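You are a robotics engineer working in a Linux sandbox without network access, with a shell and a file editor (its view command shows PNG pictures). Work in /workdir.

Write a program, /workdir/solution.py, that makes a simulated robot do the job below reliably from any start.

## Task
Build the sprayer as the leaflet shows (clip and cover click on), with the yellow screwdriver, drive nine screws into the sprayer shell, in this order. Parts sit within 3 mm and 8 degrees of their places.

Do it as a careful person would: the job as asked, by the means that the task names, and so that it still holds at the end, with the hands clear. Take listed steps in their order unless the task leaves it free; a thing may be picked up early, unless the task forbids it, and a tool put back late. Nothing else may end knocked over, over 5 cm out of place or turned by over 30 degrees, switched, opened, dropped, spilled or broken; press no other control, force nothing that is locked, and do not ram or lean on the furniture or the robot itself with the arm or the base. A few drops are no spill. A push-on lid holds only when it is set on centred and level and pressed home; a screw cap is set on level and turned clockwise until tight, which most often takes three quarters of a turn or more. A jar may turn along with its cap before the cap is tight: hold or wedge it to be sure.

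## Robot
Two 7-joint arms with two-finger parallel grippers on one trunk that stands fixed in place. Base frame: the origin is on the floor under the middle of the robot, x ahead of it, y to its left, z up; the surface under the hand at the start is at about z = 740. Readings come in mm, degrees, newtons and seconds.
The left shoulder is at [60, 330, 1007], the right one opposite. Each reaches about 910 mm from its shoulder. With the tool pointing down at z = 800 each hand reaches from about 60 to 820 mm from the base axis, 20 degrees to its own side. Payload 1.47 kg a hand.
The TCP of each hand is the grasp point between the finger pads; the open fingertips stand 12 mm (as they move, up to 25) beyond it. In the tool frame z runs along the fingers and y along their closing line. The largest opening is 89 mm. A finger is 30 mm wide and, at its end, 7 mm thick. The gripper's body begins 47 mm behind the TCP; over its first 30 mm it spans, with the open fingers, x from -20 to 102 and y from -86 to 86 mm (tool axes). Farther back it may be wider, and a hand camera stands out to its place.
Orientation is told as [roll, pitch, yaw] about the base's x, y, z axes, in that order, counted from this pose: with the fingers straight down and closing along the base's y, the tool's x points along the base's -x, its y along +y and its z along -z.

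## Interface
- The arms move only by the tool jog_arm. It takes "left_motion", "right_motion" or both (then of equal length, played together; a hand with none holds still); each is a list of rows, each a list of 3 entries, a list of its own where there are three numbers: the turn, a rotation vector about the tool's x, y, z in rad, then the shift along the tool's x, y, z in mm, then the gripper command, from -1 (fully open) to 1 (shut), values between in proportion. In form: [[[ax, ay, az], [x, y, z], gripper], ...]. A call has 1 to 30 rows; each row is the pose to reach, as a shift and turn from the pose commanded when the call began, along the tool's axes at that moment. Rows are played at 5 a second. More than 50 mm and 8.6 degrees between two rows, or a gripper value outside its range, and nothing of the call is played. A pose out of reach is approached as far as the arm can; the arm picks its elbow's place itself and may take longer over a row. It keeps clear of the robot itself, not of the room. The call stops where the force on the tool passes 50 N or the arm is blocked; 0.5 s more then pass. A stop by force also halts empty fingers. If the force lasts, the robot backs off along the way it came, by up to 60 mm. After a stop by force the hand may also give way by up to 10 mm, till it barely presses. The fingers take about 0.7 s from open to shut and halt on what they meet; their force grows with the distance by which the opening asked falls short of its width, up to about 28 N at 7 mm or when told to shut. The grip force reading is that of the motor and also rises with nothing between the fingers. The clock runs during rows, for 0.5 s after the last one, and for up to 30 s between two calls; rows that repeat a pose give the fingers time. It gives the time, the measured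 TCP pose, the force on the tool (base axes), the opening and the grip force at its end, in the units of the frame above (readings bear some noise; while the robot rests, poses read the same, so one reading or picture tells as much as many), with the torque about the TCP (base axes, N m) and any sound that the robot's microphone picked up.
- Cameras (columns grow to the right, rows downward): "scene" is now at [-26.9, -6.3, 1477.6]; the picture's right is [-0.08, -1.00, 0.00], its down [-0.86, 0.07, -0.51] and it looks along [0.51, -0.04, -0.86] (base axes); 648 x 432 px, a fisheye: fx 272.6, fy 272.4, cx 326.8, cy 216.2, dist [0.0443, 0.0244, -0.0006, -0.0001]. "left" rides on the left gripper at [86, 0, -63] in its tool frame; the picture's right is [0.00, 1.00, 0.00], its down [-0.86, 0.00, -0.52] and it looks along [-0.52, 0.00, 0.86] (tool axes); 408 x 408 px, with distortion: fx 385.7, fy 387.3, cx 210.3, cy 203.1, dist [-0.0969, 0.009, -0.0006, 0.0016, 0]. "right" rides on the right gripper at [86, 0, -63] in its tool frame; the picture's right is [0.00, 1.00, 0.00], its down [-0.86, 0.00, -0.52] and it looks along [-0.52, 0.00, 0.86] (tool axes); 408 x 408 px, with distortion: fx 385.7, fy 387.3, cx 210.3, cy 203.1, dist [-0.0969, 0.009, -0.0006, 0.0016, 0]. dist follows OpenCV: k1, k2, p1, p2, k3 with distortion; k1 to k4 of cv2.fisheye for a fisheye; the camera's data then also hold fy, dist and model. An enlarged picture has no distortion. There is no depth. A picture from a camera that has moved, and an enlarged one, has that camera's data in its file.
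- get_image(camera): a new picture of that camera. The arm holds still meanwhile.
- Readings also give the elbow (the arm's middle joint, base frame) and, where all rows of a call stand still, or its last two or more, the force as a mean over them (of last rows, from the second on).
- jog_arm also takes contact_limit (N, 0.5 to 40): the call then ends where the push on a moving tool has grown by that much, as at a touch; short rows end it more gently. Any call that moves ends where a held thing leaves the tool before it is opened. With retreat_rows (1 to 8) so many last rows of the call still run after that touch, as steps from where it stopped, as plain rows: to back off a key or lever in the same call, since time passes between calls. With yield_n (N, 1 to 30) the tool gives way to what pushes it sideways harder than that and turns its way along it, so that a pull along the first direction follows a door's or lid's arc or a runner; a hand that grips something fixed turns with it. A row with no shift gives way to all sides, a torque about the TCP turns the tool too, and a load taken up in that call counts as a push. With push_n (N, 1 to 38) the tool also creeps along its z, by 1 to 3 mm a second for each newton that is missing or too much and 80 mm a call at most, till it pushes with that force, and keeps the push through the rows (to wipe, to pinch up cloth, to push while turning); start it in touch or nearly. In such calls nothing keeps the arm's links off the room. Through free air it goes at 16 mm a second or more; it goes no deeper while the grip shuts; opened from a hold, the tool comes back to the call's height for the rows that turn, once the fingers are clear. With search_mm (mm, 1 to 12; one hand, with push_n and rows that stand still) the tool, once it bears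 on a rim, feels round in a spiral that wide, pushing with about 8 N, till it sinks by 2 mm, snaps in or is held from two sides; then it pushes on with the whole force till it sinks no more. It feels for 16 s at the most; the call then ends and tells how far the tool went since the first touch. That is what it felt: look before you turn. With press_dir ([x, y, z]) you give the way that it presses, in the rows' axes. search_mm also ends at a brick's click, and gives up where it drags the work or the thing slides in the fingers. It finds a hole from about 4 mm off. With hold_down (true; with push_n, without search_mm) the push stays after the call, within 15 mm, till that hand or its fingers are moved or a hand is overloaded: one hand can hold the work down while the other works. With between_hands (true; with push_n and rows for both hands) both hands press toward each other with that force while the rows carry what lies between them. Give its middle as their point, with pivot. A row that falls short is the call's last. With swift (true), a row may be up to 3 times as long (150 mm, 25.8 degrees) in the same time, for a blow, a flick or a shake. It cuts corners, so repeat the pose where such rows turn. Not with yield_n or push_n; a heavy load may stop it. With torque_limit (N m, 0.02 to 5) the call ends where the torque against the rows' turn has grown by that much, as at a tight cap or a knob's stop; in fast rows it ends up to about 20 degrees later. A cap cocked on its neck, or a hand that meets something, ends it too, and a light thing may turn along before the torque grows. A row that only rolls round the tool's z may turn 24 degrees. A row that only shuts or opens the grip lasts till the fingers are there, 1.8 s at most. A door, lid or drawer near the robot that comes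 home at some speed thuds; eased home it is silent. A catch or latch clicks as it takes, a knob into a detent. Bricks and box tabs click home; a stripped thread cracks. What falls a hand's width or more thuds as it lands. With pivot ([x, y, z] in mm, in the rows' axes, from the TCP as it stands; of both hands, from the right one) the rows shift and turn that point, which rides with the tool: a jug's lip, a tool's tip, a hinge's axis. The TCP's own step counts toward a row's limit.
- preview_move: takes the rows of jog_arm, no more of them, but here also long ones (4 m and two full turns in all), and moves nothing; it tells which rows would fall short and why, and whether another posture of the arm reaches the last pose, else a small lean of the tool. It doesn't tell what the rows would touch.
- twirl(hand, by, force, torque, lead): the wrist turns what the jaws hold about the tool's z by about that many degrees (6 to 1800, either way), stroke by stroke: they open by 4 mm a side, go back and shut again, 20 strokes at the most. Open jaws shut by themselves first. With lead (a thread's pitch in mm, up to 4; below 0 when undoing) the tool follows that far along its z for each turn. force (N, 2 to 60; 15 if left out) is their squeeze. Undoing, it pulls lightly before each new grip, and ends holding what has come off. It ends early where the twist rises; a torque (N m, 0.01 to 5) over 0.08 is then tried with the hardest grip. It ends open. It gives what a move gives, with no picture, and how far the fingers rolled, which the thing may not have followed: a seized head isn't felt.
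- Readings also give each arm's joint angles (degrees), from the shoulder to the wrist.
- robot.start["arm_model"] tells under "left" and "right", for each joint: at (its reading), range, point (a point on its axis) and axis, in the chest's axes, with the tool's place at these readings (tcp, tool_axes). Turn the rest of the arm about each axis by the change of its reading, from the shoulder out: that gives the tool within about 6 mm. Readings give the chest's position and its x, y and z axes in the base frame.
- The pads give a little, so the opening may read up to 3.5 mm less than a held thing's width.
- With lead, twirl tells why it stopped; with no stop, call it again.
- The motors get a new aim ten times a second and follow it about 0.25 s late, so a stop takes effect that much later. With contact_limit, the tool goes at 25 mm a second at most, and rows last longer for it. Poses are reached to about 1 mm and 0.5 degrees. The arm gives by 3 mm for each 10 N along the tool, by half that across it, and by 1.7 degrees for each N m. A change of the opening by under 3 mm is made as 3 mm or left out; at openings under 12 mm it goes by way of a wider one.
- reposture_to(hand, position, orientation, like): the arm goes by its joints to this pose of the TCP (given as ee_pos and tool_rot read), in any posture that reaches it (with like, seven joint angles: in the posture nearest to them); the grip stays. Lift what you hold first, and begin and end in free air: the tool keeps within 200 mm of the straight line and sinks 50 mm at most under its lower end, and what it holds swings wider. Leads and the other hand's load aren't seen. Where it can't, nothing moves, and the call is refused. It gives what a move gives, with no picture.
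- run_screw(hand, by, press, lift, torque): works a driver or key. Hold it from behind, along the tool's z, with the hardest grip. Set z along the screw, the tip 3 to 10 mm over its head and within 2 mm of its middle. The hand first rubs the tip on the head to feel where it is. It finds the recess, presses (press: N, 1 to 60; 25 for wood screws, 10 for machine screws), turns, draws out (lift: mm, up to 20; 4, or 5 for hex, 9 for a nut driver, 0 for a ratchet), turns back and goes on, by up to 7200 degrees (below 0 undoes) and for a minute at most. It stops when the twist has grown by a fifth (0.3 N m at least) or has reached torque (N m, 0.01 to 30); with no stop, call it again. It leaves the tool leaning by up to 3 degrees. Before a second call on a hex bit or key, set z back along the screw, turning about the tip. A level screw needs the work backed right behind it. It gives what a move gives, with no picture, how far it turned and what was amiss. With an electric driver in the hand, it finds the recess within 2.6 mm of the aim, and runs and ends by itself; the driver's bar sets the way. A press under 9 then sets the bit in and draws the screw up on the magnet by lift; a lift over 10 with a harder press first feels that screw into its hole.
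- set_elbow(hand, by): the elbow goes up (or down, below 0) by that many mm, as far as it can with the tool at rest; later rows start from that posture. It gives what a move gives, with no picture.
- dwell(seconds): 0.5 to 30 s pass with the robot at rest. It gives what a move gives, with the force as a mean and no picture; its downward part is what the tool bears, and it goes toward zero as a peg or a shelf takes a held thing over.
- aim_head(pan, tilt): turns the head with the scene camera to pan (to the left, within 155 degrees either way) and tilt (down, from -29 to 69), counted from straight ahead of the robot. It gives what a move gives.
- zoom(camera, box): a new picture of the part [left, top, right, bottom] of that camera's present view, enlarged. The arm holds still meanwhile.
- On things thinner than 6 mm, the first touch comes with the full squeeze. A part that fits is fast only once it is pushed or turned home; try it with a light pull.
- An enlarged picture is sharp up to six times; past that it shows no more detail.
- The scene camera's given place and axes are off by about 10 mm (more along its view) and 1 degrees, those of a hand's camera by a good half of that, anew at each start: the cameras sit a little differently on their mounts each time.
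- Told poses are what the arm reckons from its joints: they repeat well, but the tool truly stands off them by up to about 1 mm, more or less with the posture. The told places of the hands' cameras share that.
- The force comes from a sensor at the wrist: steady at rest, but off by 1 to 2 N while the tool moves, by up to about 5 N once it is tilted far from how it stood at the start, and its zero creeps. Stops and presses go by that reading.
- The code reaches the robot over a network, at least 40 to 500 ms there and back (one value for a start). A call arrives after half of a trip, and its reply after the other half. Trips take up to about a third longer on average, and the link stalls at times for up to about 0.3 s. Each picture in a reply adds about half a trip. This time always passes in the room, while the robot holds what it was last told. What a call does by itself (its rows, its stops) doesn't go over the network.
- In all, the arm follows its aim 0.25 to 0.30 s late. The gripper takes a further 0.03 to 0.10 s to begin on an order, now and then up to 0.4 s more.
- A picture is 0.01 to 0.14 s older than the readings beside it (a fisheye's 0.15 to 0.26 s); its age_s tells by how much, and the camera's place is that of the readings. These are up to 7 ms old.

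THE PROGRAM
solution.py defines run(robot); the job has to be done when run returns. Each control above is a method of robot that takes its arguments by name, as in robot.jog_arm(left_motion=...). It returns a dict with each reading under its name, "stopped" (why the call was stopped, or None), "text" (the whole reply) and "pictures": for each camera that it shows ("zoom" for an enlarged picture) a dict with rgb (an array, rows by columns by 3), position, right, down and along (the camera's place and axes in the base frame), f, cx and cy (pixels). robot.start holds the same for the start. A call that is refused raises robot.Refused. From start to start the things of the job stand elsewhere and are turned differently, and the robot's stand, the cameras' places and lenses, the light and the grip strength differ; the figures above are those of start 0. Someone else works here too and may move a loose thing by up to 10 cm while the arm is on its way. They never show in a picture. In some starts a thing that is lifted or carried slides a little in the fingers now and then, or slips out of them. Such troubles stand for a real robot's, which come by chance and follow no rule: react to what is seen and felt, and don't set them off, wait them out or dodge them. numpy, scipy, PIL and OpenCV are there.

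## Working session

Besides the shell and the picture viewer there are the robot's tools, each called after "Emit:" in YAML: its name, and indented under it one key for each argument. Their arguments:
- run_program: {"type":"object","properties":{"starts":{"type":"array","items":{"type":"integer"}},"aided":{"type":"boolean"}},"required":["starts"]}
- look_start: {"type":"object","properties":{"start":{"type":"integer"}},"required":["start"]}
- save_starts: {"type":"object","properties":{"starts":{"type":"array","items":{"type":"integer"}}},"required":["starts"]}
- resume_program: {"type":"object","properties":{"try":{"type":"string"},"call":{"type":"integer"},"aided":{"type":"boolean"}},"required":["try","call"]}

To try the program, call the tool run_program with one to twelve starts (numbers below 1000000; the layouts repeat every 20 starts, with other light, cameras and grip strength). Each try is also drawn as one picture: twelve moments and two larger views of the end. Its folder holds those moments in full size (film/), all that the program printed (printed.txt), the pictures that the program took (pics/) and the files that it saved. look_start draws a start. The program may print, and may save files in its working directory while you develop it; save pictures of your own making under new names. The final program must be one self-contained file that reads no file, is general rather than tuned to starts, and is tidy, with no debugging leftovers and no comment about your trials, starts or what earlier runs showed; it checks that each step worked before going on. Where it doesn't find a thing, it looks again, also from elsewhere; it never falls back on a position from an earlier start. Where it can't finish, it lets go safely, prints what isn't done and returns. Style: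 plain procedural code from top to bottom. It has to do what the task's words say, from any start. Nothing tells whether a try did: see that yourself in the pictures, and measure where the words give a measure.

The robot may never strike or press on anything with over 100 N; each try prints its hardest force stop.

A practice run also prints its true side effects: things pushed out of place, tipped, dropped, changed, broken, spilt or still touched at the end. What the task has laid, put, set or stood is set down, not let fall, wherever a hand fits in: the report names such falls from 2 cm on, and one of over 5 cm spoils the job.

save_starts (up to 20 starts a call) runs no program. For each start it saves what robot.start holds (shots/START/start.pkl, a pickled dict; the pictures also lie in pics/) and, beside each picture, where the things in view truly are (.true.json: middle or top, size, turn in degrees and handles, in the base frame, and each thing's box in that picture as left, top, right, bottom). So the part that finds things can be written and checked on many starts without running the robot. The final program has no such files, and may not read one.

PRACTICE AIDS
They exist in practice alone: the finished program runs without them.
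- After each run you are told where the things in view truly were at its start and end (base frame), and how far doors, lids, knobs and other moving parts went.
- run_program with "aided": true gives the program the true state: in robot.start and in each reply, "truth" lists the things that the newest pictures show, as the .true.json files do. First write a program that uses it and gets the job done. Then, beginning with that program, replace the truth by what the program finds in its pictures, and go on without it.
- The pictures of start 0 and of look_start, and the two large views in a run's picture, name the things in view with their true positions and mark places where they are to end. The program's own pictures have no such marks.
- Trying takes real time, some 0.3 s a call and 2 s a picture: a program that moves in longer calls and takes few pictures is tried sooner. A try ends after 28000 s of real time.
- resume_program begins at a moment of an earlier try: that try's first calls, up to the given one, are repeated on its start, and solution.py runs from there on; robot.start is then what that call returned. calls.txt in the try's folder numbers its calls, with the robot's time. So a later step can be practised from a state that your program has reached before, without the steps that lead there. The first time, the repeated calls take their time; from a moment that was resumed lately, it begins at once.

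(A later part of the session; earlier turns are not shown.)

```bash
cd /workdir && cat src/20_holes.py src/30_calibrate.py src/40_fit.py
```

```text
def grey(view):
    return cv2.cvtColor(view["rgb"], cv2.COLOR_RGB2GRAY).astype(np.float32)


def find_holes(view, height, radius, rim, least=0.8):
    """Pixels of dark round holes in a light rim that lie level at about the given height."""
    centre = on_level(view, np.array(view["rgb"].shape[1::-1]) / 2, height)
    to_pixels = (project(view, centre + np.eye(3)[:2]) - project(view, centre)).T
    reach = int(rim * scale_at(view, centre)) + 2
    rows, columns = np.mgrid[-reach:reach + 1, -reach:reach + 1]
    out = np.linalg.norm(np.stack([columns, rows], -1) @ np.linalg.inv(to_pixels).T, axis=-1)
    pattern = np.clip((out - radius) * scale_at(view, centre) + 0.5, 0, 1).astype(np.float32)
    image = grey(view)
    match = cv2.matchTemplate(image, pattern, cv2.TM_CCOEFF_NORMED, mask=(out < rim).astype(np.float32))
    match[~(np.abs(match) < 1.01)] = 0
    pixels = []
    while match.max() > least:
        row, column = np.unravel_index(match.argmax(), match.shape)
        cv2.circle(match, (int(column), int(row)), reach, 0, -1)
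        patch = image[row:row + 2 * reach + 1, column:column + 2 * reach + 1]
        light, dark = np.median(patch[(out > (radius + rim) / 2) & (out < rim)]), patch[out < 0.7 * radius].mean()
        if dark < 0.75 * light:
            weight = np.clip((0.8 * light + 0.2 * dark - patch) / (0.4 * (light - dark)), 0, 1) * (out < 0.85 * rim)
            pixels.append(reach + np.array([column, row]) + [np.average(a, weights=weight) for a in (columns, rows)])
    return np.array(pixels).reshape(-1, 2)


def match_pattern(points, pattern, tolerance):
    """Lays most of a flat pattern on the points. Returns how many it meets, its level pose and where its points fall."""
    seen, wanted = points[:, 0] + 1j * points[:, 1], pattern[:, 0] + 1j * pattern[:, 1]
    tree, best = cKDTree(points[:, :2]), (0, 1, 0)
    for a, b in zip(*np.triu_indices(len(wanted), 1)):
        factor = (seen[None] - seen[:, None]) / (wanted[b] - wanted[a])
        first, second = np.nonzero(np.abs(np.abs(factor) - 1) < 0.09)
        if abs(wanted[b] - wanted[a]) < 80 or not len(first):
            continue
        factor = factor[first, second]
        laid = seen[first, None] + factor[:, None] * (wanted - wanted[a])
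        score = np.clip(1 - (tree.query(np.stack([laid.real, laid.imag], -1))[0] / tolerance) ** 4, 0, 1).sum(1)
        k = score.argmax()
        if score[k] > best[0]:
            best = (score[k], factor[k], seen[first[k]] - factor[k] * wanted[a])
    score, factor, origin = best
    laid = origin + factor * wanted
    return score, shift(origin.real, origin.imag, 0) @ turn(Z, np.degrees(np.angle(factor))), np.column_stack([laid.real, laid.imag])


def holes_in(views, height, radius, rim, least):
    """The holes of several views, as (view, pixel) pairs and as points at the given height."""
    found = [(view, pixel) for view in views for pixel in find_holes(view, height, radius, rim, least)]
    return found, np.array([on_level(view, pixel, height) for view, pixel in found]).reshape(-1, 3)


def sight_bosses(views, pose, least=0.8):
    """Matches the holes in views of one camera place to the bosses of a shell near the pose."""
    height = apply(pose, BOSSES)[:, 2].mean()
    found, points = holes_in(views, height, 1.0, 2.2, least)
    near = np.linalg.norm(points - pose[:3, 3], axis=1) < 180
    flat = on_level(views[0], project(views[0], apply(pose, BOSSES)), height)
    score, turned, laid = match_pattern(points[near], flat - pose[:3, 3], 4.0)
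    if score < 4.5 or gap(turned, np.eye(4))[1] > 8:
        return []
    distance, index = cKDTree(laid).query(points[:, :2])
    return [(view, pixel, boss) for (view, pixel), off, boss in zip(found, distance, index) if off < 5]


def adjust(camera, sightings, pose, freedom, doubt=1.0):
    """Fits the shell's pose, within its freedom, and the error of a camera's mount, as far as it is in doubt, to sightings."""
    spread = np.hstack([freedom, doubt * np.array([0.012] * 3 + [7, 7, 12]), ([0.0012] * 3 + [0.4] * 3) * len(sightings)])
    rays = [np.array([(pixel - view["middle"]) / view["f"] for view, pixel, _ in group]) for group in sightings]

    def misses(values):
        steps = [nudge(step) for step in (values * spread).reshape(-1, 6)]
        out = [values]
        for group, ray, jitter in zip(sightings, rays, steps[2:]):
            eye = group[0][0]["pose"] @ steps[1] @ jitter
            local = apply(inverse(eye) @ pose @ steps[0], BOSSES[[boss for *_, boss in group]])
            miss = (local[:, :2] - ray * local[:, 2:]).ravel() / (0.25 if camera == "scene" else 0.06)
            out.append(miss / (1 + (miss / 4) ** 2) ** 0.25)
        return np.concatenate(out)

    steps = (least_squares(misses, np.zeros(len(spread)), method="lm").x * spread).reshape(-1, 6)
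    state[camera]["error"] = state[camera]["error"] @ nudge(steps[1])
    return pose @ nudge(steps[0])


def spread_viewpoints(hand, point, distance, count):
    """Reachable viewpoints of a point that differ from each other as much as possible."""
    poses = np.array([viewpoint(hand, point, distance, yaw, tilt) for yaw in range(0, 360, 15) for tilt in (-12, 10, 31)])
    joints, ease = postures(hand, poses)
    good = (ease > 0.3) & ((poses @ state[hand]["mount"])[:, 0, 3] < point[0] + 110)
    poses, roll = poses[good], joints[good, 6]
    chosen = [np.abs(roll).argmax()]
    while len(chosen) < min(count, len(poses)):
        apart = np.linalg.norm((poses[:, None] - poses[chosen])[..., :3, :3] * [1, 1, 2], axis=(2, 3))
        chosen.append(apart.min(1).argmax())
    return poses[sorted(chosen, key=lambda k: roll[k])]


def look_at_bosses(hand, pose):
    return [look(hand, apply(pose, BOSSES[group].mean(0)), 125) for group in BOSS_GROUPS]


def survey():
    """Enlarged pictures of the whole bench from the head."""
    for hand in HANDS:
        park(hand)
    return [look("scene", np.array([x, y, TABLE]), 380) for x in (440, 750) for y in (-560, -280, 0, 280, 560)]


def places_by_marks(name, views, tolerance):
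    """Where the pattern of the shell's or the cover's screw holes shows in pictures from one place."""
    level = TABLE + (SHELL_MIDDLE if name == "shell" else 13.5)
    height = level + MARKS[name][:, 2].mean()
    points = [on_level(view, pixel, height) for view in views
              for pixel in find_marks(name, view, on_level(view, np.array(view["rgb"].shape[1::-1]) / 2, height))]
    score, pose, _ = match_pattern(np.reshape(points, (-1, 3)), MARKS[name], tolerance)
    say("found", name, score)
    return [raised(pose, level)] if score > (5.2 if name == "shell" else 4.2) else []


def find_shell():
    for tolerance in (2.5, 3.5, 5):
        for pose in places_by_marks("shell", survey(), tolerance):
            return pose
    raise Trouble("the shell was not found")


def levelled(pose):
    """The nearest pose that is level at the height of a shell in its nest."""
    return shift(pose[0, 3], pose[1, 3], TABLE + SHELL_MIDDLE) @ turn(Z, heading(pose[:3, 0]))


def balance(camera, views):
    """Sets a camera's gains so that the grey shell in the views comes out neutral."""
    pixels = np.vstack([view["rgb"].reshape(-1, 3) for view in views]).astype(float)
    high = pixels.max(1)
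    pixels = pixels[(high > 100) & (high < 237) & (pixels.min(1) > 0.75 * high)]
    state[camera]["gains"] = state[camera]["gains"] / np.median(pixels / pixels.mean(1, keepdims=True), axis=0)


def calibrate():
    """Finds the shell and, by its bosses, how the cameras sit on their mounts and by how much the arms differ."""
    pose = find_shell()
    views = [look("scene", pose[:3, 3], 290)]
    from_head = sight_bosses(views, pose, 0.65)
    balance("scene", views)
    found = []
    for hand in HANDS:
        sightings = []
        for place in spread_viewpoints(hand, pose[:3, 3], 330, 6):
            travel(hand, place)
            sightings += filter(None, [sight_bosses(look_at_bosses(hand, pose), pose)])
        park(hand)
        if len(sightings) < 3:
            raise Trouble(f"the {hand} camera did not make out the shell")
        balance(hand, [group[0][0] for group in sightings])
        pose = adjust(hand, sightings, pose, [0.1, 0.1, 1, 99, 99, 99])
        found.append(pose)
    pose = blend(*found, 0.5)
    if gap(pose, levelled(pose))[0] < 3 and gap(pose, levelled(pose))[1] < 1:
        pose = levelled(pose)
    for hand, own in zip(HANDS, found):
        state[hand]["offset"] = pose[:3, 3] - own[:3, 3]
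        state[hand]["aim"] = shift(state[hand]["offset"]) @ state[hand]["aim"]
    if from_head:
        adjust("scene", [from_head], pose, [0.001] * 3 + [0.5] * 3)
    state["things"]["shell"] = pose


# ---------------------------------------------------------------- fitting a model to pictures

# Hue, its spread, and the least saturation.
HUES = {"red": (0, 11, 0.4), "orange": (24, 8, 0.45), "brass": (41, 9, 0.4), "yellow": (46, 9, 0.45), "green": (137, 18, 0.2),
        "teal": (175, 7, 0.48), "table": (190, 16, 0.18), "blue": (227, 14, 0.26), "purple": (260, 16, 0.35)}
# The brightness at which a grey begins to count, and from which it counts in full.
GREYS = {"light": (0.27, 0.4), "steel": (0.18, 0.26)}


def ramp(values, zero, one):
    return np.clip((values - zero) / (one - zero), 0, 1)


def likeness(rgb, colour):
    """How much each pixel looks like a colour, from 0 to 1."""
    hue, saturation, value = cv2.split(cv2.cvtColor(rgb / np.float32(255), cv2.COLOR_RGB2HSV))
    if colour in GREYS:
        return ramp(value, *GREYS[colour]) * ramp(saturation, 0.3, 0.18)
    if colour == "black":
        return np.maximum(ramp(value, 0.2, 0.13) * ramp(saturation, 0.7, 0.5), ramp(value, 0.42, 0.3) * ramp(saturation, 0.25, 0.15))
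    middle, width, least = HUES[colour]
    vivid = ramp(saturation, 0.75 * least, 1.15 * least)
    return ramp(np.abs((hue - middle + 180) % 360 - 180), 1.5 * width, 0.8 * width) * vivid * ramp(value, 0.04, 0.1)


def tip_reach(opening):
    """How far the fingertips stand beyond the TCP."""
    return np.interp(opening, [0, 10, 22, 36, 53, 71, 89], [24.4, 25.1, 25.5, 24.6, 22.6, 18.4, 12.5])


FINGER = [block("black", (-15.6, 15.6), (-0.3, 7.5), (-40, 0.6)), block("black", (-15, 15), (0, 16), (-70, -10.5))]
PALM = [block("light", (-22, 34), (-54, 54), (-185, -44))]


def gripper_at(pose, opening):
    """A gripper as bodies for casting rays."""
    return [(PALM, pose)] + [(FINGER, pose @ turn(Z, half) @ shift(0, opening / 2, tip_reach(opening))) for half in (0, 180)]


def fingers_in(view):
    """The grippers as they stood for a view, if they were near enough to matter."""
    return [body for pose, opening in view["hands"].values() if view["camera"] != "scene" for body in gripper_at(pose, opening)]


def outline(pieces, pose, view, others):
    """Points on a model's edges that a view shows, the way across each edge, and the colours on its two sides."""
    eye = view["pose"][:3, 3]
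    point, along, first, second = (np.vstack([piece["rim"] for piece in pieces]) @ pose[:3, :3].T).transpose(1, 0, 2)
    ray = point + pose[:3, 3] - eye
    front = np.array([(ray * first).sum(1) < 0, (ray * second).sum(1) < 0])
    across = np.cross(ray / np.linalg.norm(ray, axis=1, keepdims=True), along)
    length = np.linalg.norm(across, axis=1)
    keep = ((front[0] != front[1]) | front[0] & ((first * second).sum(1) < 0.45)) & (length > 0.3)
    pixel = project(view, eye + ray)
    keep &= ((pixel > 4) & (pixel < np.array(view["rgb"].shape[1::-1]) - 5)).all(1)
    ray, across, out = ray[keep], across[keep] / length[keep, None], (first + second)[keep]
    rays = np.vstack([ray + 0.03 * out, ray - 0.35 * across, ray + 0.35 * across])
    depth, colour, normal = (np.array(np.split(a, 3)) for a in cast([(pieces, pose)] + others, eye, rays))
    step = (colour[1] != colour[2]) | ((normal[1] * normal[2]).sum(1) < 0.5)
    keep = ((depth[0] - 1) * np.linalg.norm(ray, axis=1) > -0.3) & step
    return eye + ray[keep], across[keep], colour[1:, keep]


def edge_offsets(view, points, across, colours, reach):
    """How far across, in mm, the picture's best edge lies from each point, and how well it suits."""
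    scale = scale_at(view, points.mean(0))
    pace = max(1 / scale, reach / 12)
    count = int(np.ceil(reach / pace)) + 3
    offsets = np.arange(-count, count + 1) * pace
    pixels = project(view, points[:, None] + offsets[:, None] * across[:, None]).astype(np.float32)
    smooth = cv2.GaussianBlur(view["rgb"].astype(np.float32), (0, 0), max(0.8, 0.6 * pace * scale))
    profile = cv2.remap(smooth, pixels[..., 0], pixels[..., 1], cv2.INTER_LINEAR, borderMode=cv2.BORDER_REPLICATE)
    slope = np.linalg.norm(profile[:, 3:-1] - profile[:, 1:-3], axis=2)
    change = np.zeros_like(slope)
    for colour in set(colours.ravel()) - {"", "other"}:
        like = likeness(profile, colour)
        change += (like[:, :-4] - like[:, 4:]) * ((colours[0] == colour) * 1 - (colours[1] == colour))[:, None]
    suit = slope / (slope + 18) * np.clip(0.45 + 0.8 * change, 0.1, 1)
    peak = (slope[:, 1:-1] >= slope[:, :-2]) & (slope[:, 1:-1] >= slope[:, 2:])
    best = (suit[:, 1:-1] * peak * np.exp(-(offsets[3:-3] / reach) ** 2)).argmax(1) + 1
    rows = np.arange(len(best))
    before, top, after = (slope[rows, best + k] for k in (-1, 0, 1))
    fine = np.clip(0.5 * (after - before) / np.maximum(2 * top - before - after, 1e-3), -0.5, 0.5)
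    return offsets[best + 2] + fine * pace, suit[rows, best] * peak[rows, best - 1]


WIDE = np.array([4, 3, 2, 1.4, 1, 0.7, 0.7])


def refine(pieces, pose, views, freedom, others=(), reaches=WIDE[1:], axes=np.eye(4)):
    """Draws a model's edges onto those of the views. The freedom gives degrees and mm along the given axes.

    Returns the pose and the share of the edges that the pictures bear out.
    """
    spread = np.concatenate([np.radians(freedom[:3]), freedom[3:]])
    frame = axes[:3, :3]
    start, values, share = pose, np.zeros(6), 0.0
    for reach in reaches:
        rows, found = [], []
        for view in views:
            points, across, colours = outline(pieces, pose, view, list(others) + fingers_in(view))
            if len(points) > 3:
                rows.append(np.hstack([np.cross(points - pose[:3, 3], across) @ frame, across @ frame]) * spread)
                found.append(edge_offsets(view, points, across, colours, reach))
        if not rows:
            return pose, 0.0
        rows, (offset, suit) = np.vstack(rows), np.hstack(found)
        step = np.zeros(6)
        for _ in range(4):
            weight = 4 * suit / (1 + ((offset - rows @ step) / (0.3 * reach)) ** 2)
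            step = np.linalg.solve(rows.T * weight @ rows + np.eye(6), rows.T * weight @ offset - values)
        values += step
        pose = shift(start[:3, 3] + frame @ (values * spread)[3:]) @ turn(frame @ (values * spread)[:3]) @ shift(-start[:3, 3]) @ start
        share = np.mean((np.abs(offset - rows @ step) < 0.6 * reach) * ramp(suit, 0.08, 0.2))
    return pose, share


def marks_offset(name, view, pose):
    """By how much the screw holes of the shell or the cover show off their places in a view; zero where too few are made out."""
    radius = HOLE_RADII[name]
    line = np.linspace(-1, 1, 13) * (radius + 1.4)
    disc = np.array([(x, y, 0) for x in line for y in line if np.hypot(x, y) < radius + 1.39])
    pattern = ramp(np.linalg.norm(disc, axis=1), radius - 0.5, radius + 0.5)
    pattern = (pattern - pattern.mean()) / np.linalg.norm(pattern - pattern.mean())
    line = np.arange(-4, 4.1, 0.25)
    offsets = np.stack(np.meshgrid(line, line, line[8:-8:4]), -1).reshape(-1, 3) @ view["pose"][:3, :3].T
    votes, marks = -0.01 * (offsets ** 2).sum(1), apply(pose, MARKS[name])
    for mark in marks[in_sight(view, marks)]:
        pixels = project(view, mark + offsets[:, None] + disc).astype(np.float32)
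        seen = cv2.remap(grey(view), pixels[..., 0], pixels[..., 1], cv2.INTER_CUBIC)
        seen -= seen.mean(1, keepdims=True)
        votes += np.maximum(seen @ pattern / (np.linalg.norm(seen, axis=1) + 10), 0) ** 2
    say("   anchor", view["camera"], votes.max(), offsets[votes.argmax()])
    return offsets[votes.argmax()] * (votes.max() > 1.25)


def find_wells(view, point):
    """Pixels of the dark spots in a view that are of a well's size at the distance of the point."""
    scale = scale_at(view, point)
    image = cv2.GaussianBlur(grey(view), (0, 0), 0.7)
    ground = cv2.morphologyEx(image, cv2.MORPH_CLOSE, cv2.getStructuringElement(cv2.MORPH_ELLIPSE, (2 * int(5 * scale) + 1,) * 2))
    _, _, boxes, middles = cv2.connectedComponentsWithStats(((image < 0.68 * ground) & (ground > 60)).astype(np.uint8))
    area = boxes[:, 4] / scale ** 2
    return middles[(area > 12) & (area < 60) & (boxes[:, 2:4].max(1) < 11 * scale) & (boxes[:, 4] > 0.45 * boxes[:, 2] * boxes[:, 3])]


def find_marks(name, view, point):
    """Pixels in a view that may be screw holes of the shell or the cover, near a point."""
    return find_wells(view, point) if name == "cover" else find_holes(view, point[2], 1.0, 2.2, 0.65)


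def fit_marks(name, pose, views, freedom):
    """Fits the shell or the cover, from a few mm off, to its screw holes. Returns the merit, 2 at best, and the pose."""
    spread, marks = np.concatenate([np.radians(freedom[:3]), freedom[3:]]), MARKS[name]
    outward = np.column_stack([np.zeros(9), (name == "cover") * (marks[:, 1] > 30) * (marks[:, 1] - 60) / 28, np.ones(9)])
    spots = []
    for view in views:
        towards = apply(inverse(pose), view["pose"][:3, 3]) - marks
        facing = (outward * towards).sum(1) > 0.4 * np.linalg.norm(outward, axis=1) * np.linalg.norm(towards, axis=1)
        shown = marks[facing & in_sight(view, apply(pose, marks))]
        pixels = find_marks(name, view, apply(pose, shown.mean(0))) if len(shown) else []
        spots += [(view, mark, pixels) for mark in shown if len(pixels)]

    def misses(values):
        out = []
        for view, mark, pixels in spots:
            point = apply(pose @ nudge(values * spread), mark)
            offsets = (pixels - project(view, point)) / scale_at(view, point)
            out.append(offsets[np.linalg.norm(offsets, axis=1).argmin()])
        return np.array(out).reshape(-1, 2)

    values = np.zeros(6)
    for scale in (freedom[4], 1.5, 0.5):
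        values = least_squares(lambda v: np.append(misses(v), 0.2 * v), values, loss="cauchy", f_scale=scale).x
    met = {(*mark, *view["pose"][:3, 3].round(-1)) for (view, mark, _), miss in zip(spots, misses(values)) if np.linalg.norm(miss) < 0.9}
    eyes = {tuple(view["pose"][:3, 3].round(-1)) for view in views}
    return min(len(met) / (2.5 * len(eyes)), 2), pose @ nudge(values * spread)
```

```bash
cd /workdir && cat src/45_search.py src/50_bench.py
```

```text
def cut_out(view, point, field, density):
    """A part of a view about a point, some field mm wide, at so many pixels per mm."""
    factor, size = density / scale_at(view, point), int(field * density)
    offset = size / 2 - project(view, point) * factor
    smooth = cv2.GaussianBlur(view["rgb"], (0, 0), max(0.3, 0.4 / factor))
    rgb = cv2.warpAffine(smooth, np.column_stack([np.eye(2) * factor, offset]), (size, size), borderValue=(255, 0, 255))
    return dict(view, rgb=rgb, f=view["f"] * factor, middle=view["middle"] * factor + offset)


def paint(bodies, view, low, high):
    """The colours that the bodies would show in a box of a view."""
    columns, rows = np.meshgrid(np.arange(low[0], high[0]), np.arange(low[1], high[1]))
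    flat = (np.column_stack([columns.ravel(), rows.ravel()]) - view["middle"]) / view["f"]
    rays = np.column_stack([flat, np.ones(len(flat))]) @ view["pose"][:3, :3].T
    return cast(bodies, view["pose"][:3, 3], rays)[1].reshape(columns.shape)


def colour_maps(pieces, view):
    """For each colour of a model, how much the pixels have it, and how rare it is in the view."""
    maps = {colour: likeness(view["rgb"], colour) for colour in {piece["colour"] for piece in pieces}}
    return {colour: (like, 1 - 0.7 * like.mean()) for colour, like in maps.items()}


def colour_match(pieces, pose, view, maps, slide, others=()):
    """How well a model's colours match a view, at best 1, when it is slid by up to so many pixels; and that slide."""
    pixels = project(view, apply(pose, corners_of(pieces)))
    size = np.array(view["rgb"].shape[1::-1])
    low = np.clip(pixels.min(0).astype(int) - 3, slide, size - slide)
    high = np.clip(pixels.max(0).astype(int) + 5, slide, size - slide)
    if (high - low).min() < 3:
        return -1.0, np.zeros(2)
    painted = paint([(pieces, pose), *others], view, low, high)
    score, most = 0.0, 1e-6
    for colour, (like, rare) in maps.items():
        inside = (painted == colour).astype(np.float32)
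        around = cv2.dilate(inside, np.ones((5, 5))) * (painted == "")
        window = like[low[1] - slide:high[1] + slide, low[0] - slide:high[0] + slide]
        mask = inside - around * rare ** 2
        score = score + cv2.matchTemplate(window, mask.astype(np.float32), cv2.TM_CCORR) - inside.sum() * (1 - rare)
        score = score - (inside.sum() - cv2.matchTemplate(window, inside, cv2.TM_CCORR)) * 0.5
        most += inside.sum() * rare
    row, column = np.unravel_index(score.argmax(), score.shape)
    return score.max() / most, np.array([column, row]) - slide


def span(name):
    return np.ptp(corners_of(SHAPES[name]), axis=0).max()


def resting(name, lie, point, level):
    """The pose of a thing that lies in the given way on a level."""
    return shift(np.array([point[0], point[1], level - (corners_of(SHAPES[name]) @ lie[2, :3]).min()]) - lie[:3, 3]) @ lie


def search(name, view, point, reach, poses, others=()):
    """Slides each pose over a view by up to reach mm from the point. Returns (match, pose) pairs."""
    density = np.clip(36 / span(name), 0.35, 1.3)
    small = cut_out(view, point, 2 * reach + 1.6 * span(name) + 12, density)
    maps, found = colour_maps(SHAPES[name], small), []
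    for pose in poses:
        pose = shift(on_level(small, project(small, point), pose[2, 3]) - pose[:3, 3]) @ pose
        match, slide = colour_match(SHAPES[name], pose, small, maps, int(reach * density), others)
        found.append((match, shift(on_level(small, project(small, pose[:3, 3]) + slide, pose[2, 3]) - pose[:3, 3]) @ pose))
    return found


def ranked(pairs):
    return sorted(pairs, key=lambda pair: -pair[0])


def search_in_depth(name, views, point, reach, poses):
    """As search, but in two views: each pose is put where the two lines of sight to it come nearest."""
    eyes, found = np.array([view["pose"][:3, 3] for view in views]), []
    for pairs in zip(*(search(name, view, point, reach, poses) for view in views)):
        rays = np.array([pose[:3, 3] for _, pose in pairs]) - eyes
        ends = eyes + rays * np.linalg.lstsq(rays.T * [1, -1], eyes[1] - eyes[0], rcond=None)[0][:, None]
        match = np.mean([match for match, _ in pairs]) - 0.02 * np.linalg.norm(ends[0] - ends[1])
        found.append((match, shift(ends.mean(0) - pairs[0][1][:3, 3]) @ pairs[0][1]))
    return ranked(found)


def distinct(name, pairs, count):
    """The first few of some (match, pose) pairs that are turned well apart."""
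    chosen = []
    for match, pose in pairs:
        if len(chosen) < count and all(gap(unrolled(name, pose), kept)[1] > 25 for _, kept in chosen):
            chosen.append((match, unrolled(name, pose)))
    return chosen


def judge(name, pose, views, others=()):
    """How well the colours of a thing at a pose match the views."""
    matches = []
    for view in views:
        small = cut_out(view, pose[:3, 3], 1.8 * span(name) + 20, min(np.clip(70 / span(name), 0.6, 2.5), scale_at(view, pose[:3, 3])))
        matches.append(colour_match(SHAPES[name], pose, small, colour_maps(SHAPES[name], small), 0, list(others) + fingers_in(view))[0])
    return np.mean(matches)


def accounted_for(view, colour):
    """The pixels of a view where a known thing or a finger has the colour."""
    mask = np.zeros(view["rgb"].shape[:2], np.uint8)
    for pieces, pose in [(SHAPES[name], pose) for name, pose in state["things"].items()] + fingers_in(view):
        for corners in [apply(pose, piece["corners"]) for piece in pieces if piece["colour"] == colour]:
            if in_sight(view, corners).any():
                fill(mask, np.clip(project(view, corners), -3000, 3000)[:, ::-1], 1)
    return cv2.dilate(mask, np.ones((7, 7)))


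def colour_spots(name, views):
    """The places on the bench where the colours of a thing gather unaccounted for, strongest first, each with a view of it."""
    spots = []
    colours = {piece["colour"] for piece in SHAPES[name]}
    colours = colours - {"brass"} if name in ("motor", "head", "black", "holder") else colours - {"light", "black"}
    for view in views:
        size = np.array(view["rgb"].shape[1::-1])
        width = span(name) * scale_at(view, on_level(view, size / 2, TABLE)) / 4
        strength = np.inf
        for colour in {"green"} if name == "green" else colours:
            like = likeness(view["rgb"], colour) * (1 if colour in GREYS else 1 - accounted_for(view, colour))
            like = cv2.resize(like, None, fx=0.25, fy=0.25, interpolation=cv2.INTER_AREA)
            if colour not in GREYS:
                like -= cv2.morphologyEx(like, cv2.MORPH_OPEN, np.ones((int(1.1 * width),) * 2), borderType=cv2.BORDER_REPLICATE)
            strength = np.minimum(strength, cv2.GaussianBlur(like, (0, 0), width / 4) * (4 if colour in GREYS else 1))
        for row, column in zip(*np.nonzero((strength == cv2.dilate(strength, np.ones((7, 7)))) & (strength > 0.03))):
            pixel = 4 * np.array([column, row]) + 1.5
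            inset = ramp(min(*pixel, *(size - pixel)), 0, 4 * width)
            spots.append((strength[row, column] * inset, on_level(view, pixel, TABLE + 12), view))
    chosen = []
    for _, point, view in ranked(spots):
        if all(np.linalg.norm(point - kept) > 0.5 * span(name) for kept, _ in chosen):
            chosen.append((point, view))
    return chosen


# ---------------------------------------------------------------- what stands on the bench

MAP_CORNER, MAP_CELL = np.array([150.0, -800.0]), 2.0


def fill(grid, cells, value):
    cv2.fillConvexPoly(grid, cv2.convexHull(np.round(cells[:, ::-1] * 8).astype(np.int32)), float(value), cv2.LINE_8, 3)


def map_cells():
    return np.stack(np.meshgrid(*map(np.arange, state["tall"].shape), indexing="ij"), -1) * MAP_CELL + MAP_CORNER


def colour_chart(views, colour, height):
    """For each cell of the map, how much what shows there at a height looks like a colour."""
    points, charts = np.dstack([map_cells(), np.full(state["tall"].shape, height)]), []
    for view in views:
        pixels, smooth = project(view, points).astype(np.float32), cv2.GaussianBlur(view["rgb"], (0, 0), 1.5)
        charts.append(cv2.remap(likeness(smooth, colour), pixels[..., 0], pixels[..., 1], cv2.INTER_LINEAR))
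    return np.max(charts, axis=0).astype(np.float32)


def find_nest(views):
    """The pose of the nest, by its black stops on a light plate: exactly that of the shell where that lies in it."""
    black, light, shell = colour_chart(views, "black", TABLE + 22), colour_chart(views, "light", TABLE + 6), state["things"]["shell"]
    found = []
    for yaw in heading(shell[:3, 0]) + np.arange(0, 360, 3):
        plate, stops = np.zeros((2, 181, 181), np.float32)
        for mask, pieces in ((plate, SHAPES["nest"][:1]), (stops, STOPS)):
            for piece in pieces:
                fill(mask, apply(turn(Z, yaw), piece["corners"])[:, :2] / MAP_CELL + 90, 1)
            mask /= mask.sum()
        score = cv2.filter2D(black, -1, stops - plate) * cv2.filter2D(light, -1, plate)
        place = map_cells()[np.unravel_index(score.argmax(), score.shape)]
        found.append((score.max(), shift(*place, TABLE + SHELL_MIDDLE) @ turn(Z, yaw)))
    score, pose = ranked(found)[0]
    say("found nest", score, pose[:3, 3], heading(pose[:3, 0]), np.array(gap(pose, shell)), "next", max(s for s, p in found if gap(p, pose)[1] > 10))
    close = gap(pose, shell)[0] < 20 and gap(pose, shell)[1] < 2
    return levelled(shell) if close or score < 0.55 and max(gap(shell, levelled(shell))) < 0.01 else pose


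def map_bench(views):
    """Marks the bare bench, and takes whatever else is large and not yet known for something tall.

    Paper counts as the sloping leaflet, and the back of the bench, where signs stand, is out of bounds.
    """
    shape, cells, nest = state["tall"].shape, map_cells(), state["things"]["nest"]
    bare, paper = ((colour_chart(views, colour, TABLE) > 0.5).astype(np.uint8) for colour in ("table", "light"))
    bare = cv2.morphologyEx(bare, cv2.MORPH_OPEN, np.ones((3, 3)))
    known = np.zeros(shape, np.uint8)
    for name, pose in state["things"].items():
        for piece in SHAPES[name]:
            shadow = on_level(views[0], project(views[0], apply(pose, piece["corners"])), TABLE)
            fill(known, (shadow[:, :2] - MAP_CORNER) / MAP_CELL, 1)
    known = cv2.dilate(known, np.ones((7, 7)))
    unknown = cv2.morphologyEx(1 - (bare | known), cv2.MORPH_OPEN, np.ones((25, 25)))
    unknown[np.cumsum(cv2.erode(bare, np.ones((9, 9))) * (cells[..., 0] > nest[0, 3] - 100), 0) == 0] = 0
    foot = np.where(cv2.blur(paper * unknown * 1.0, (41, 41)) > 0.6 * cv2.blur(unknown * 1.0, (41, 41)), 8, 70)
    tall = unknown * np.minimum(foot + 2.8 * MAP_CELL * cv2.distanceTransform(unknown, cv2.DIST_L2, 5), 280)
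    state["tall"] = (TABLE + np.where(cells[..., 0] > nest[0, 3] + 350, 350, tall)).astype(np.float32)
    sides = [state["things"][name][1, 3] for name in {"nest", "board"} & set(state["things"])]
    band = (cells[..., 1] > min(sides) - 400) & (cells[..., 1] < max(sides) + 150)
    patches = cv2.connectedComponents(bare * band, connectivity=4)[1]
    beside = patches[(cv2.dilate(known, np.ones((5, 5))) > 0) & (patches > 0)]
    state["bare"] = patches == np.bincount(beside).argmax()


def heights(centre, reach, cell, without=()):
    """A map about a point of how high things stand: the grid, its corner and its cell."""
    count, corner = int(2 * reach / cell), centre[:2] - reach
    grid = np.full((count, count), TABLE, np.float32)
    tops = [apply(pose, piece["corners"]) for name, pose in state["things"].items() if name not in without
            for piece in SHAPES[name]]
    for corners in sorted(tops, key=lambda corners: corners[:, 2].max()):
        fill(grid, (corners[:, :2] - corner) / cell, corners[:, 2].max())
    into = np.column_stack([np.eye(2) * MAP_CELL / cell, ((MAP_CORNER - corner) / cell)[::-1]])
    return np.maximum(grid, cv2.warpAffine(state["tall"], into, (count, count), borderValue=TABLE)), corner, cell


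def widened(chart, by):
    size = 2 * int(round(by / chart[2])) + 1
    return cv2.dilate(chart[0], cv2.getStructuringElement(cv2.MORPH_ELLIPSE, (size, size))), *chart[1:]


def height_at(chart, points):
    grid, corner, cell = chart
    index = np.clip((points[..., :2] - corner) / cell + 0.5, 0, len(grid) - 1).astype(int)
    return grid[index[..., 0], index[..., 1]]


def clearance(chart, poses, points):
    """For each pose, how far above the map the lowest of the points that ride with it stays."""
    out = []
    for first in range(0, len(poses), 500):
        some = poses[first:first + 500].astype(np.float32)
        placed = points.astype(np.float32) @ some[:, :3, :3].transpose(0, 2, 1) + some[:, None, :3, 3]
        out.append((placed[..., 2] - height_at(chart, placed)).min(1))
    return np.concatenate(out + [[]])


def skin(xs, ys, zs, step):
    """Points on the faces of a box."""
    grid = np.stack(np.meshgrid(*(np.linspace(a, b, int(np.ceil(abs(b - a) / step)) + 1) for a, b in (xs, ys, zs))), -1)
    inner = np.zeros(grid.shape[:3], bool)
    inner[1:-1, 1:-1, 1:-1] = True
    return grid[~inner]


def finger_points(width, opening):
    """Points about the room that the fingers sweep between two openings, counted from the middle of their tips."""
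    rim = [(x, 0) for x in np.linspace(0, 11.5, 6)] + [(13.3, -0.5), (14.5, -1.7)] + [(15, -z) for z in np.arange(3.5, 36, 2.6)]
    step = [(x, -11) for x in (0, 2.7, 5.4, 8)] + [(8, -z) for z in np.arange(14, 36, 3)]
    outer = opening / 2 + 7
    half = [(x, y, z) for x, z in rim for y in np.linspace(width / 2 + 1, outer, 6)]
    half += [(x, outer + y, z) for x, z in step for y in (2.2, 4.4, 6.5)]
    return np.vstack([np.array(half) * [a, b, 1] for a in (-1, 1) for b in (-1, 1)])


def body_points(opening):
    """Points on the gripper behind its fingers, on its camera and on the wrist, in the tool's frame."""
    knuckle, link = opening / 2 + 18, min(opening / 2 + 50, 86)
    return np.vstack([skin(*box, 11) for box in (
        ((-15, 15), (-knuckle, knuckle), (-16, -36)), ((-8, 8), (-link, link), (-36, -50)), ((-22, 34), (-54, 54), (-44, -82)),
        ((-58, 39), (-54, 54), (-82, -185)), ((76, 113), (-14, 14), (-65, -100)), ((-58, 58), (-58, 58), (-185, -300)))])


def headroom(poses, points, without=()):
    """For each pose, how far the points that ride with it stay above everything, with room to spare."""
    poses = np.array(poses).reshape(-1, 4, 4)
    low, high = poses[:, :2, 3].min(0), poses[:, :2, 3].max(0)
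    return clearance(widened(heights((low + high) / 2, (high - low).max() / 2 + 330, 3, without), 7), poses, points)


def room_for(hand, poses):
    """The headroom of a hand as it is now, with its fingers and its load."""
    opening = float(reading(hand, "gripper_width"))
    points = [body_points(opening), finger_points(opening, opening)[::9] + [0, 0, 25]]
    if state[hand]["load"]:
        corners = corners_of(SHAPES[state[hand]["load"]["name"]])
        points.append(apply(inverse(state[hand]["load"]["hold"]), skin(*zip(corners.min(0), corners.max(0)), 10)))
    return headroom(poses, np.vstack(points)) - (state[hand]["load"] or {}).get("sag", 0)


def neighbours(name, pose):
    """The pieces of other things that may hide a thing at a pose, as bodies for casting rays."""
    bodies = []
    for thing, place in state["things"].items():
        middle, reach = apply(inverse(place), pose[:3, 3]), span(name) / 2 + 20
        pieces = [piece for piece in SHAPES[thing] if thing != name and (
            np.abs(np.clip(middle, piece["corners"].min(0), piece["corners"].max(0)) - middle)[:2] < reach).all()]
        bodies += [(pieces, place)] if pieces else []
    return bodies


def support_level(point):
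    """The height of what a thing at this point would lie on."""
    levels = [TABLE]
    for name in {"board", "nest"} & set(state["things"]):
        pose, corners = state["things"][name], SHAPES[name][0]["corners"]
        local = apply(inverse(pose), point)[:2]
        if (local > corners.min(0)[:2]).all() and (local < corners.max(0)[:2]).all():
            levels.append(apply(pose, corners)[:, 2].max())
    return max(levels)


def unrolled(name, pose):
    """The same pose of a round thing, turned about its own axis so that its z is up as far as can be."""
    if name not in ROLL_AXES or abs(pose[2, :3] @ ROLL_AXES[name]) > 0.9:
        return pose
    axis = ROLL_AXES[name]
    up = pose[2, :3] - axis * (pose[2, :3] @ axis)
    return pose @ turn(axis, np.degrees(np.arctan2(np.cross(Z, up) @ axis, up[2])))


def merit_of(name, pose, views, freedom, reaches):
    """Fits a thing to the views from a pose. Returns the merit, 2 at the very best, and the fitted pose."""
    others = neighbours(name, pose)
    pose, share = refine(SHAPES[name], pose, views, np.array(freedom, float), others, reaches)
    sunk = support_level(pose[:3, 3]) - apply(pose, corners_of(SHAPES[name]))[:, 2].min()
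    return share + judge(name, pose, views, others) - 0.1 * max(0, sunk - 1.5), unrolled(name, pose)


def best_fit(name, views, point, reach, lies, level=None):
    """The merit and the pose of a thing that lies near a point in one of the given ways."""
    level = support_level(point) if level is None else level
    tries = []
    for lie in lies:
        poses = [resting(name, turn(Z, yaw) @ lie, point, level) for yaw in range(0, 360, 18)]
        found = ranked(search(name, views[0], point, reach, poses, neighbours(name, poses[0]) if name not in HANDLES else ()))
        tries += [found[0]] + [pair for pair in found if gap(pair[1], found[0][1])[1] > 50][:1]
    if views[0]["camera"] == "scene":
        fits = [merit_of(name, pose, views, (3, 3, 15, 6, 6, 1.5), 1.3 * WIDE) for _, pose in ranked(tries)[:3]]
    else:
        fits = [merit_of(name, pose, views, (8, 8, 15, 6, 6, 4), WIDE) for _, pose in ranked(tries)[:8]]
    return ranked(fits)[0]


def tumbled_fit(name, views, point, reach):
    """The merit and the pose of a thing that may lie anyhow near a point."""
    turns = [turn(vector) for vector in Rotation.random(700, 0).as_rotvec()]
    found = distinct(name, search_in_depth(name, views, point, reach, [shift(point) @ pose for pose in turns]), 14)
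    fits = []
    for _, pose in found:
        close = [pose] + [pose @ turn(0.13 * rotation_vector(step)) for step in turns[:40]]
        pose = search_in_depth(name, views, pose[:3, 3], 0.2 * span(name), close)[0][1]
        fits.append(merit_of(name, pose, views, (15, 15, 15, 6, 6, 6), WIDE))
    return ranked(fits + [merit_of(name, pose, views, (8, 8, 8, 4, 4, 4), WIDE[1:]) for _, pose in ranked(fits)[:3]])[0]


def places_of(name, views, near=None, level=None):
    """Yields poses at which a thing seems to lie in the pictures from the head, the likely ones first."""
    if name in MARKS:
        yield from places_by_marks(name, views, 5)
        return
    chart = heights(np.array([600, 0]), 800, 3, [thing for thing in state["things"] if thing not in FIXTURES or thing == name])
    spots = [(point, view) for point, view in colour_spots(name, views) if height_at(chart, point) < TABLE + 25][:30]
    if near is not None:
        spots.sort(key=lambda spot: np.linalg.norm(spot[0] - near) > 130)
    doubtful = []
    for point, view in spots[:16]:
        merit, pose = best_fit(name, [view], point, 0.4 * span(name), LIES[name][:1] if level else LIES[name], level)
        if height_at(widened(chart, 5), pose[:3, 3]) < TABLE + 22:
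            say("found", name, merit, pose[:3, 3])
            if merit > (1.25 if name == "holder" else 1.45):
                yield pose
            elif merit > 0.8:
                doubtful.append((merit, pose))
    yield from [pose for _, pose in ranked(doubtful)[:3]]


def place_board(board, views):
    """Fits the parts board, with the parts that are still on it, to the pictures from the head."""
    kit = SHAPES["board"][:1] + [solid(piece["colour"], piece["corners"] + CRADLES[name])
                                 for name in state["cradled"] for piece in SHAPES[name]]
    board = shift(board[0, 3], board[1, 3], TABLE + 6) @ turn(Z, heading(board[:3, 0]))
    board, _ = refine(kit, board, views, [0.01, 0.01, 5, 9, 9, 0.01], reaches=(10, 7, 4, 3, 2, 1.4))
    state["things"].update({name: board @ shift(CRADLES[name]) for name in state["cradled"]}, board=board)


def note_place(name, views, level=None):
    near = state["things"].pop(name)[:3, 3] if name in state["things"] else None
    pose = next(places_of(name, views, near, level), None)
    if pose is not None:
        state["things"][name] = pose


def take_stock():
    """Finds everything that the job still needs, and maps the rest of the bench."""
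    views = survey()
    if "nest" not in state["things"]:
        state["things"]["nest"] = find_nest(views)
    for name in ("cover", "driver", "holder"):
        if name not in state["done"]:
            note_place(name, views)
    if "cell" in state["cradled"]:
        note_place("cell", views, TABLE + 8)
        if "cell" in state["things"]:
            place_board(state["things"]["cell"] @ inverse(shift(CRADLES["cell"])), views)
    map_bench(views)
    for name in ("clip", "switch", "head"):
        if name not in state["done"]:
            note_place(name, views)
```

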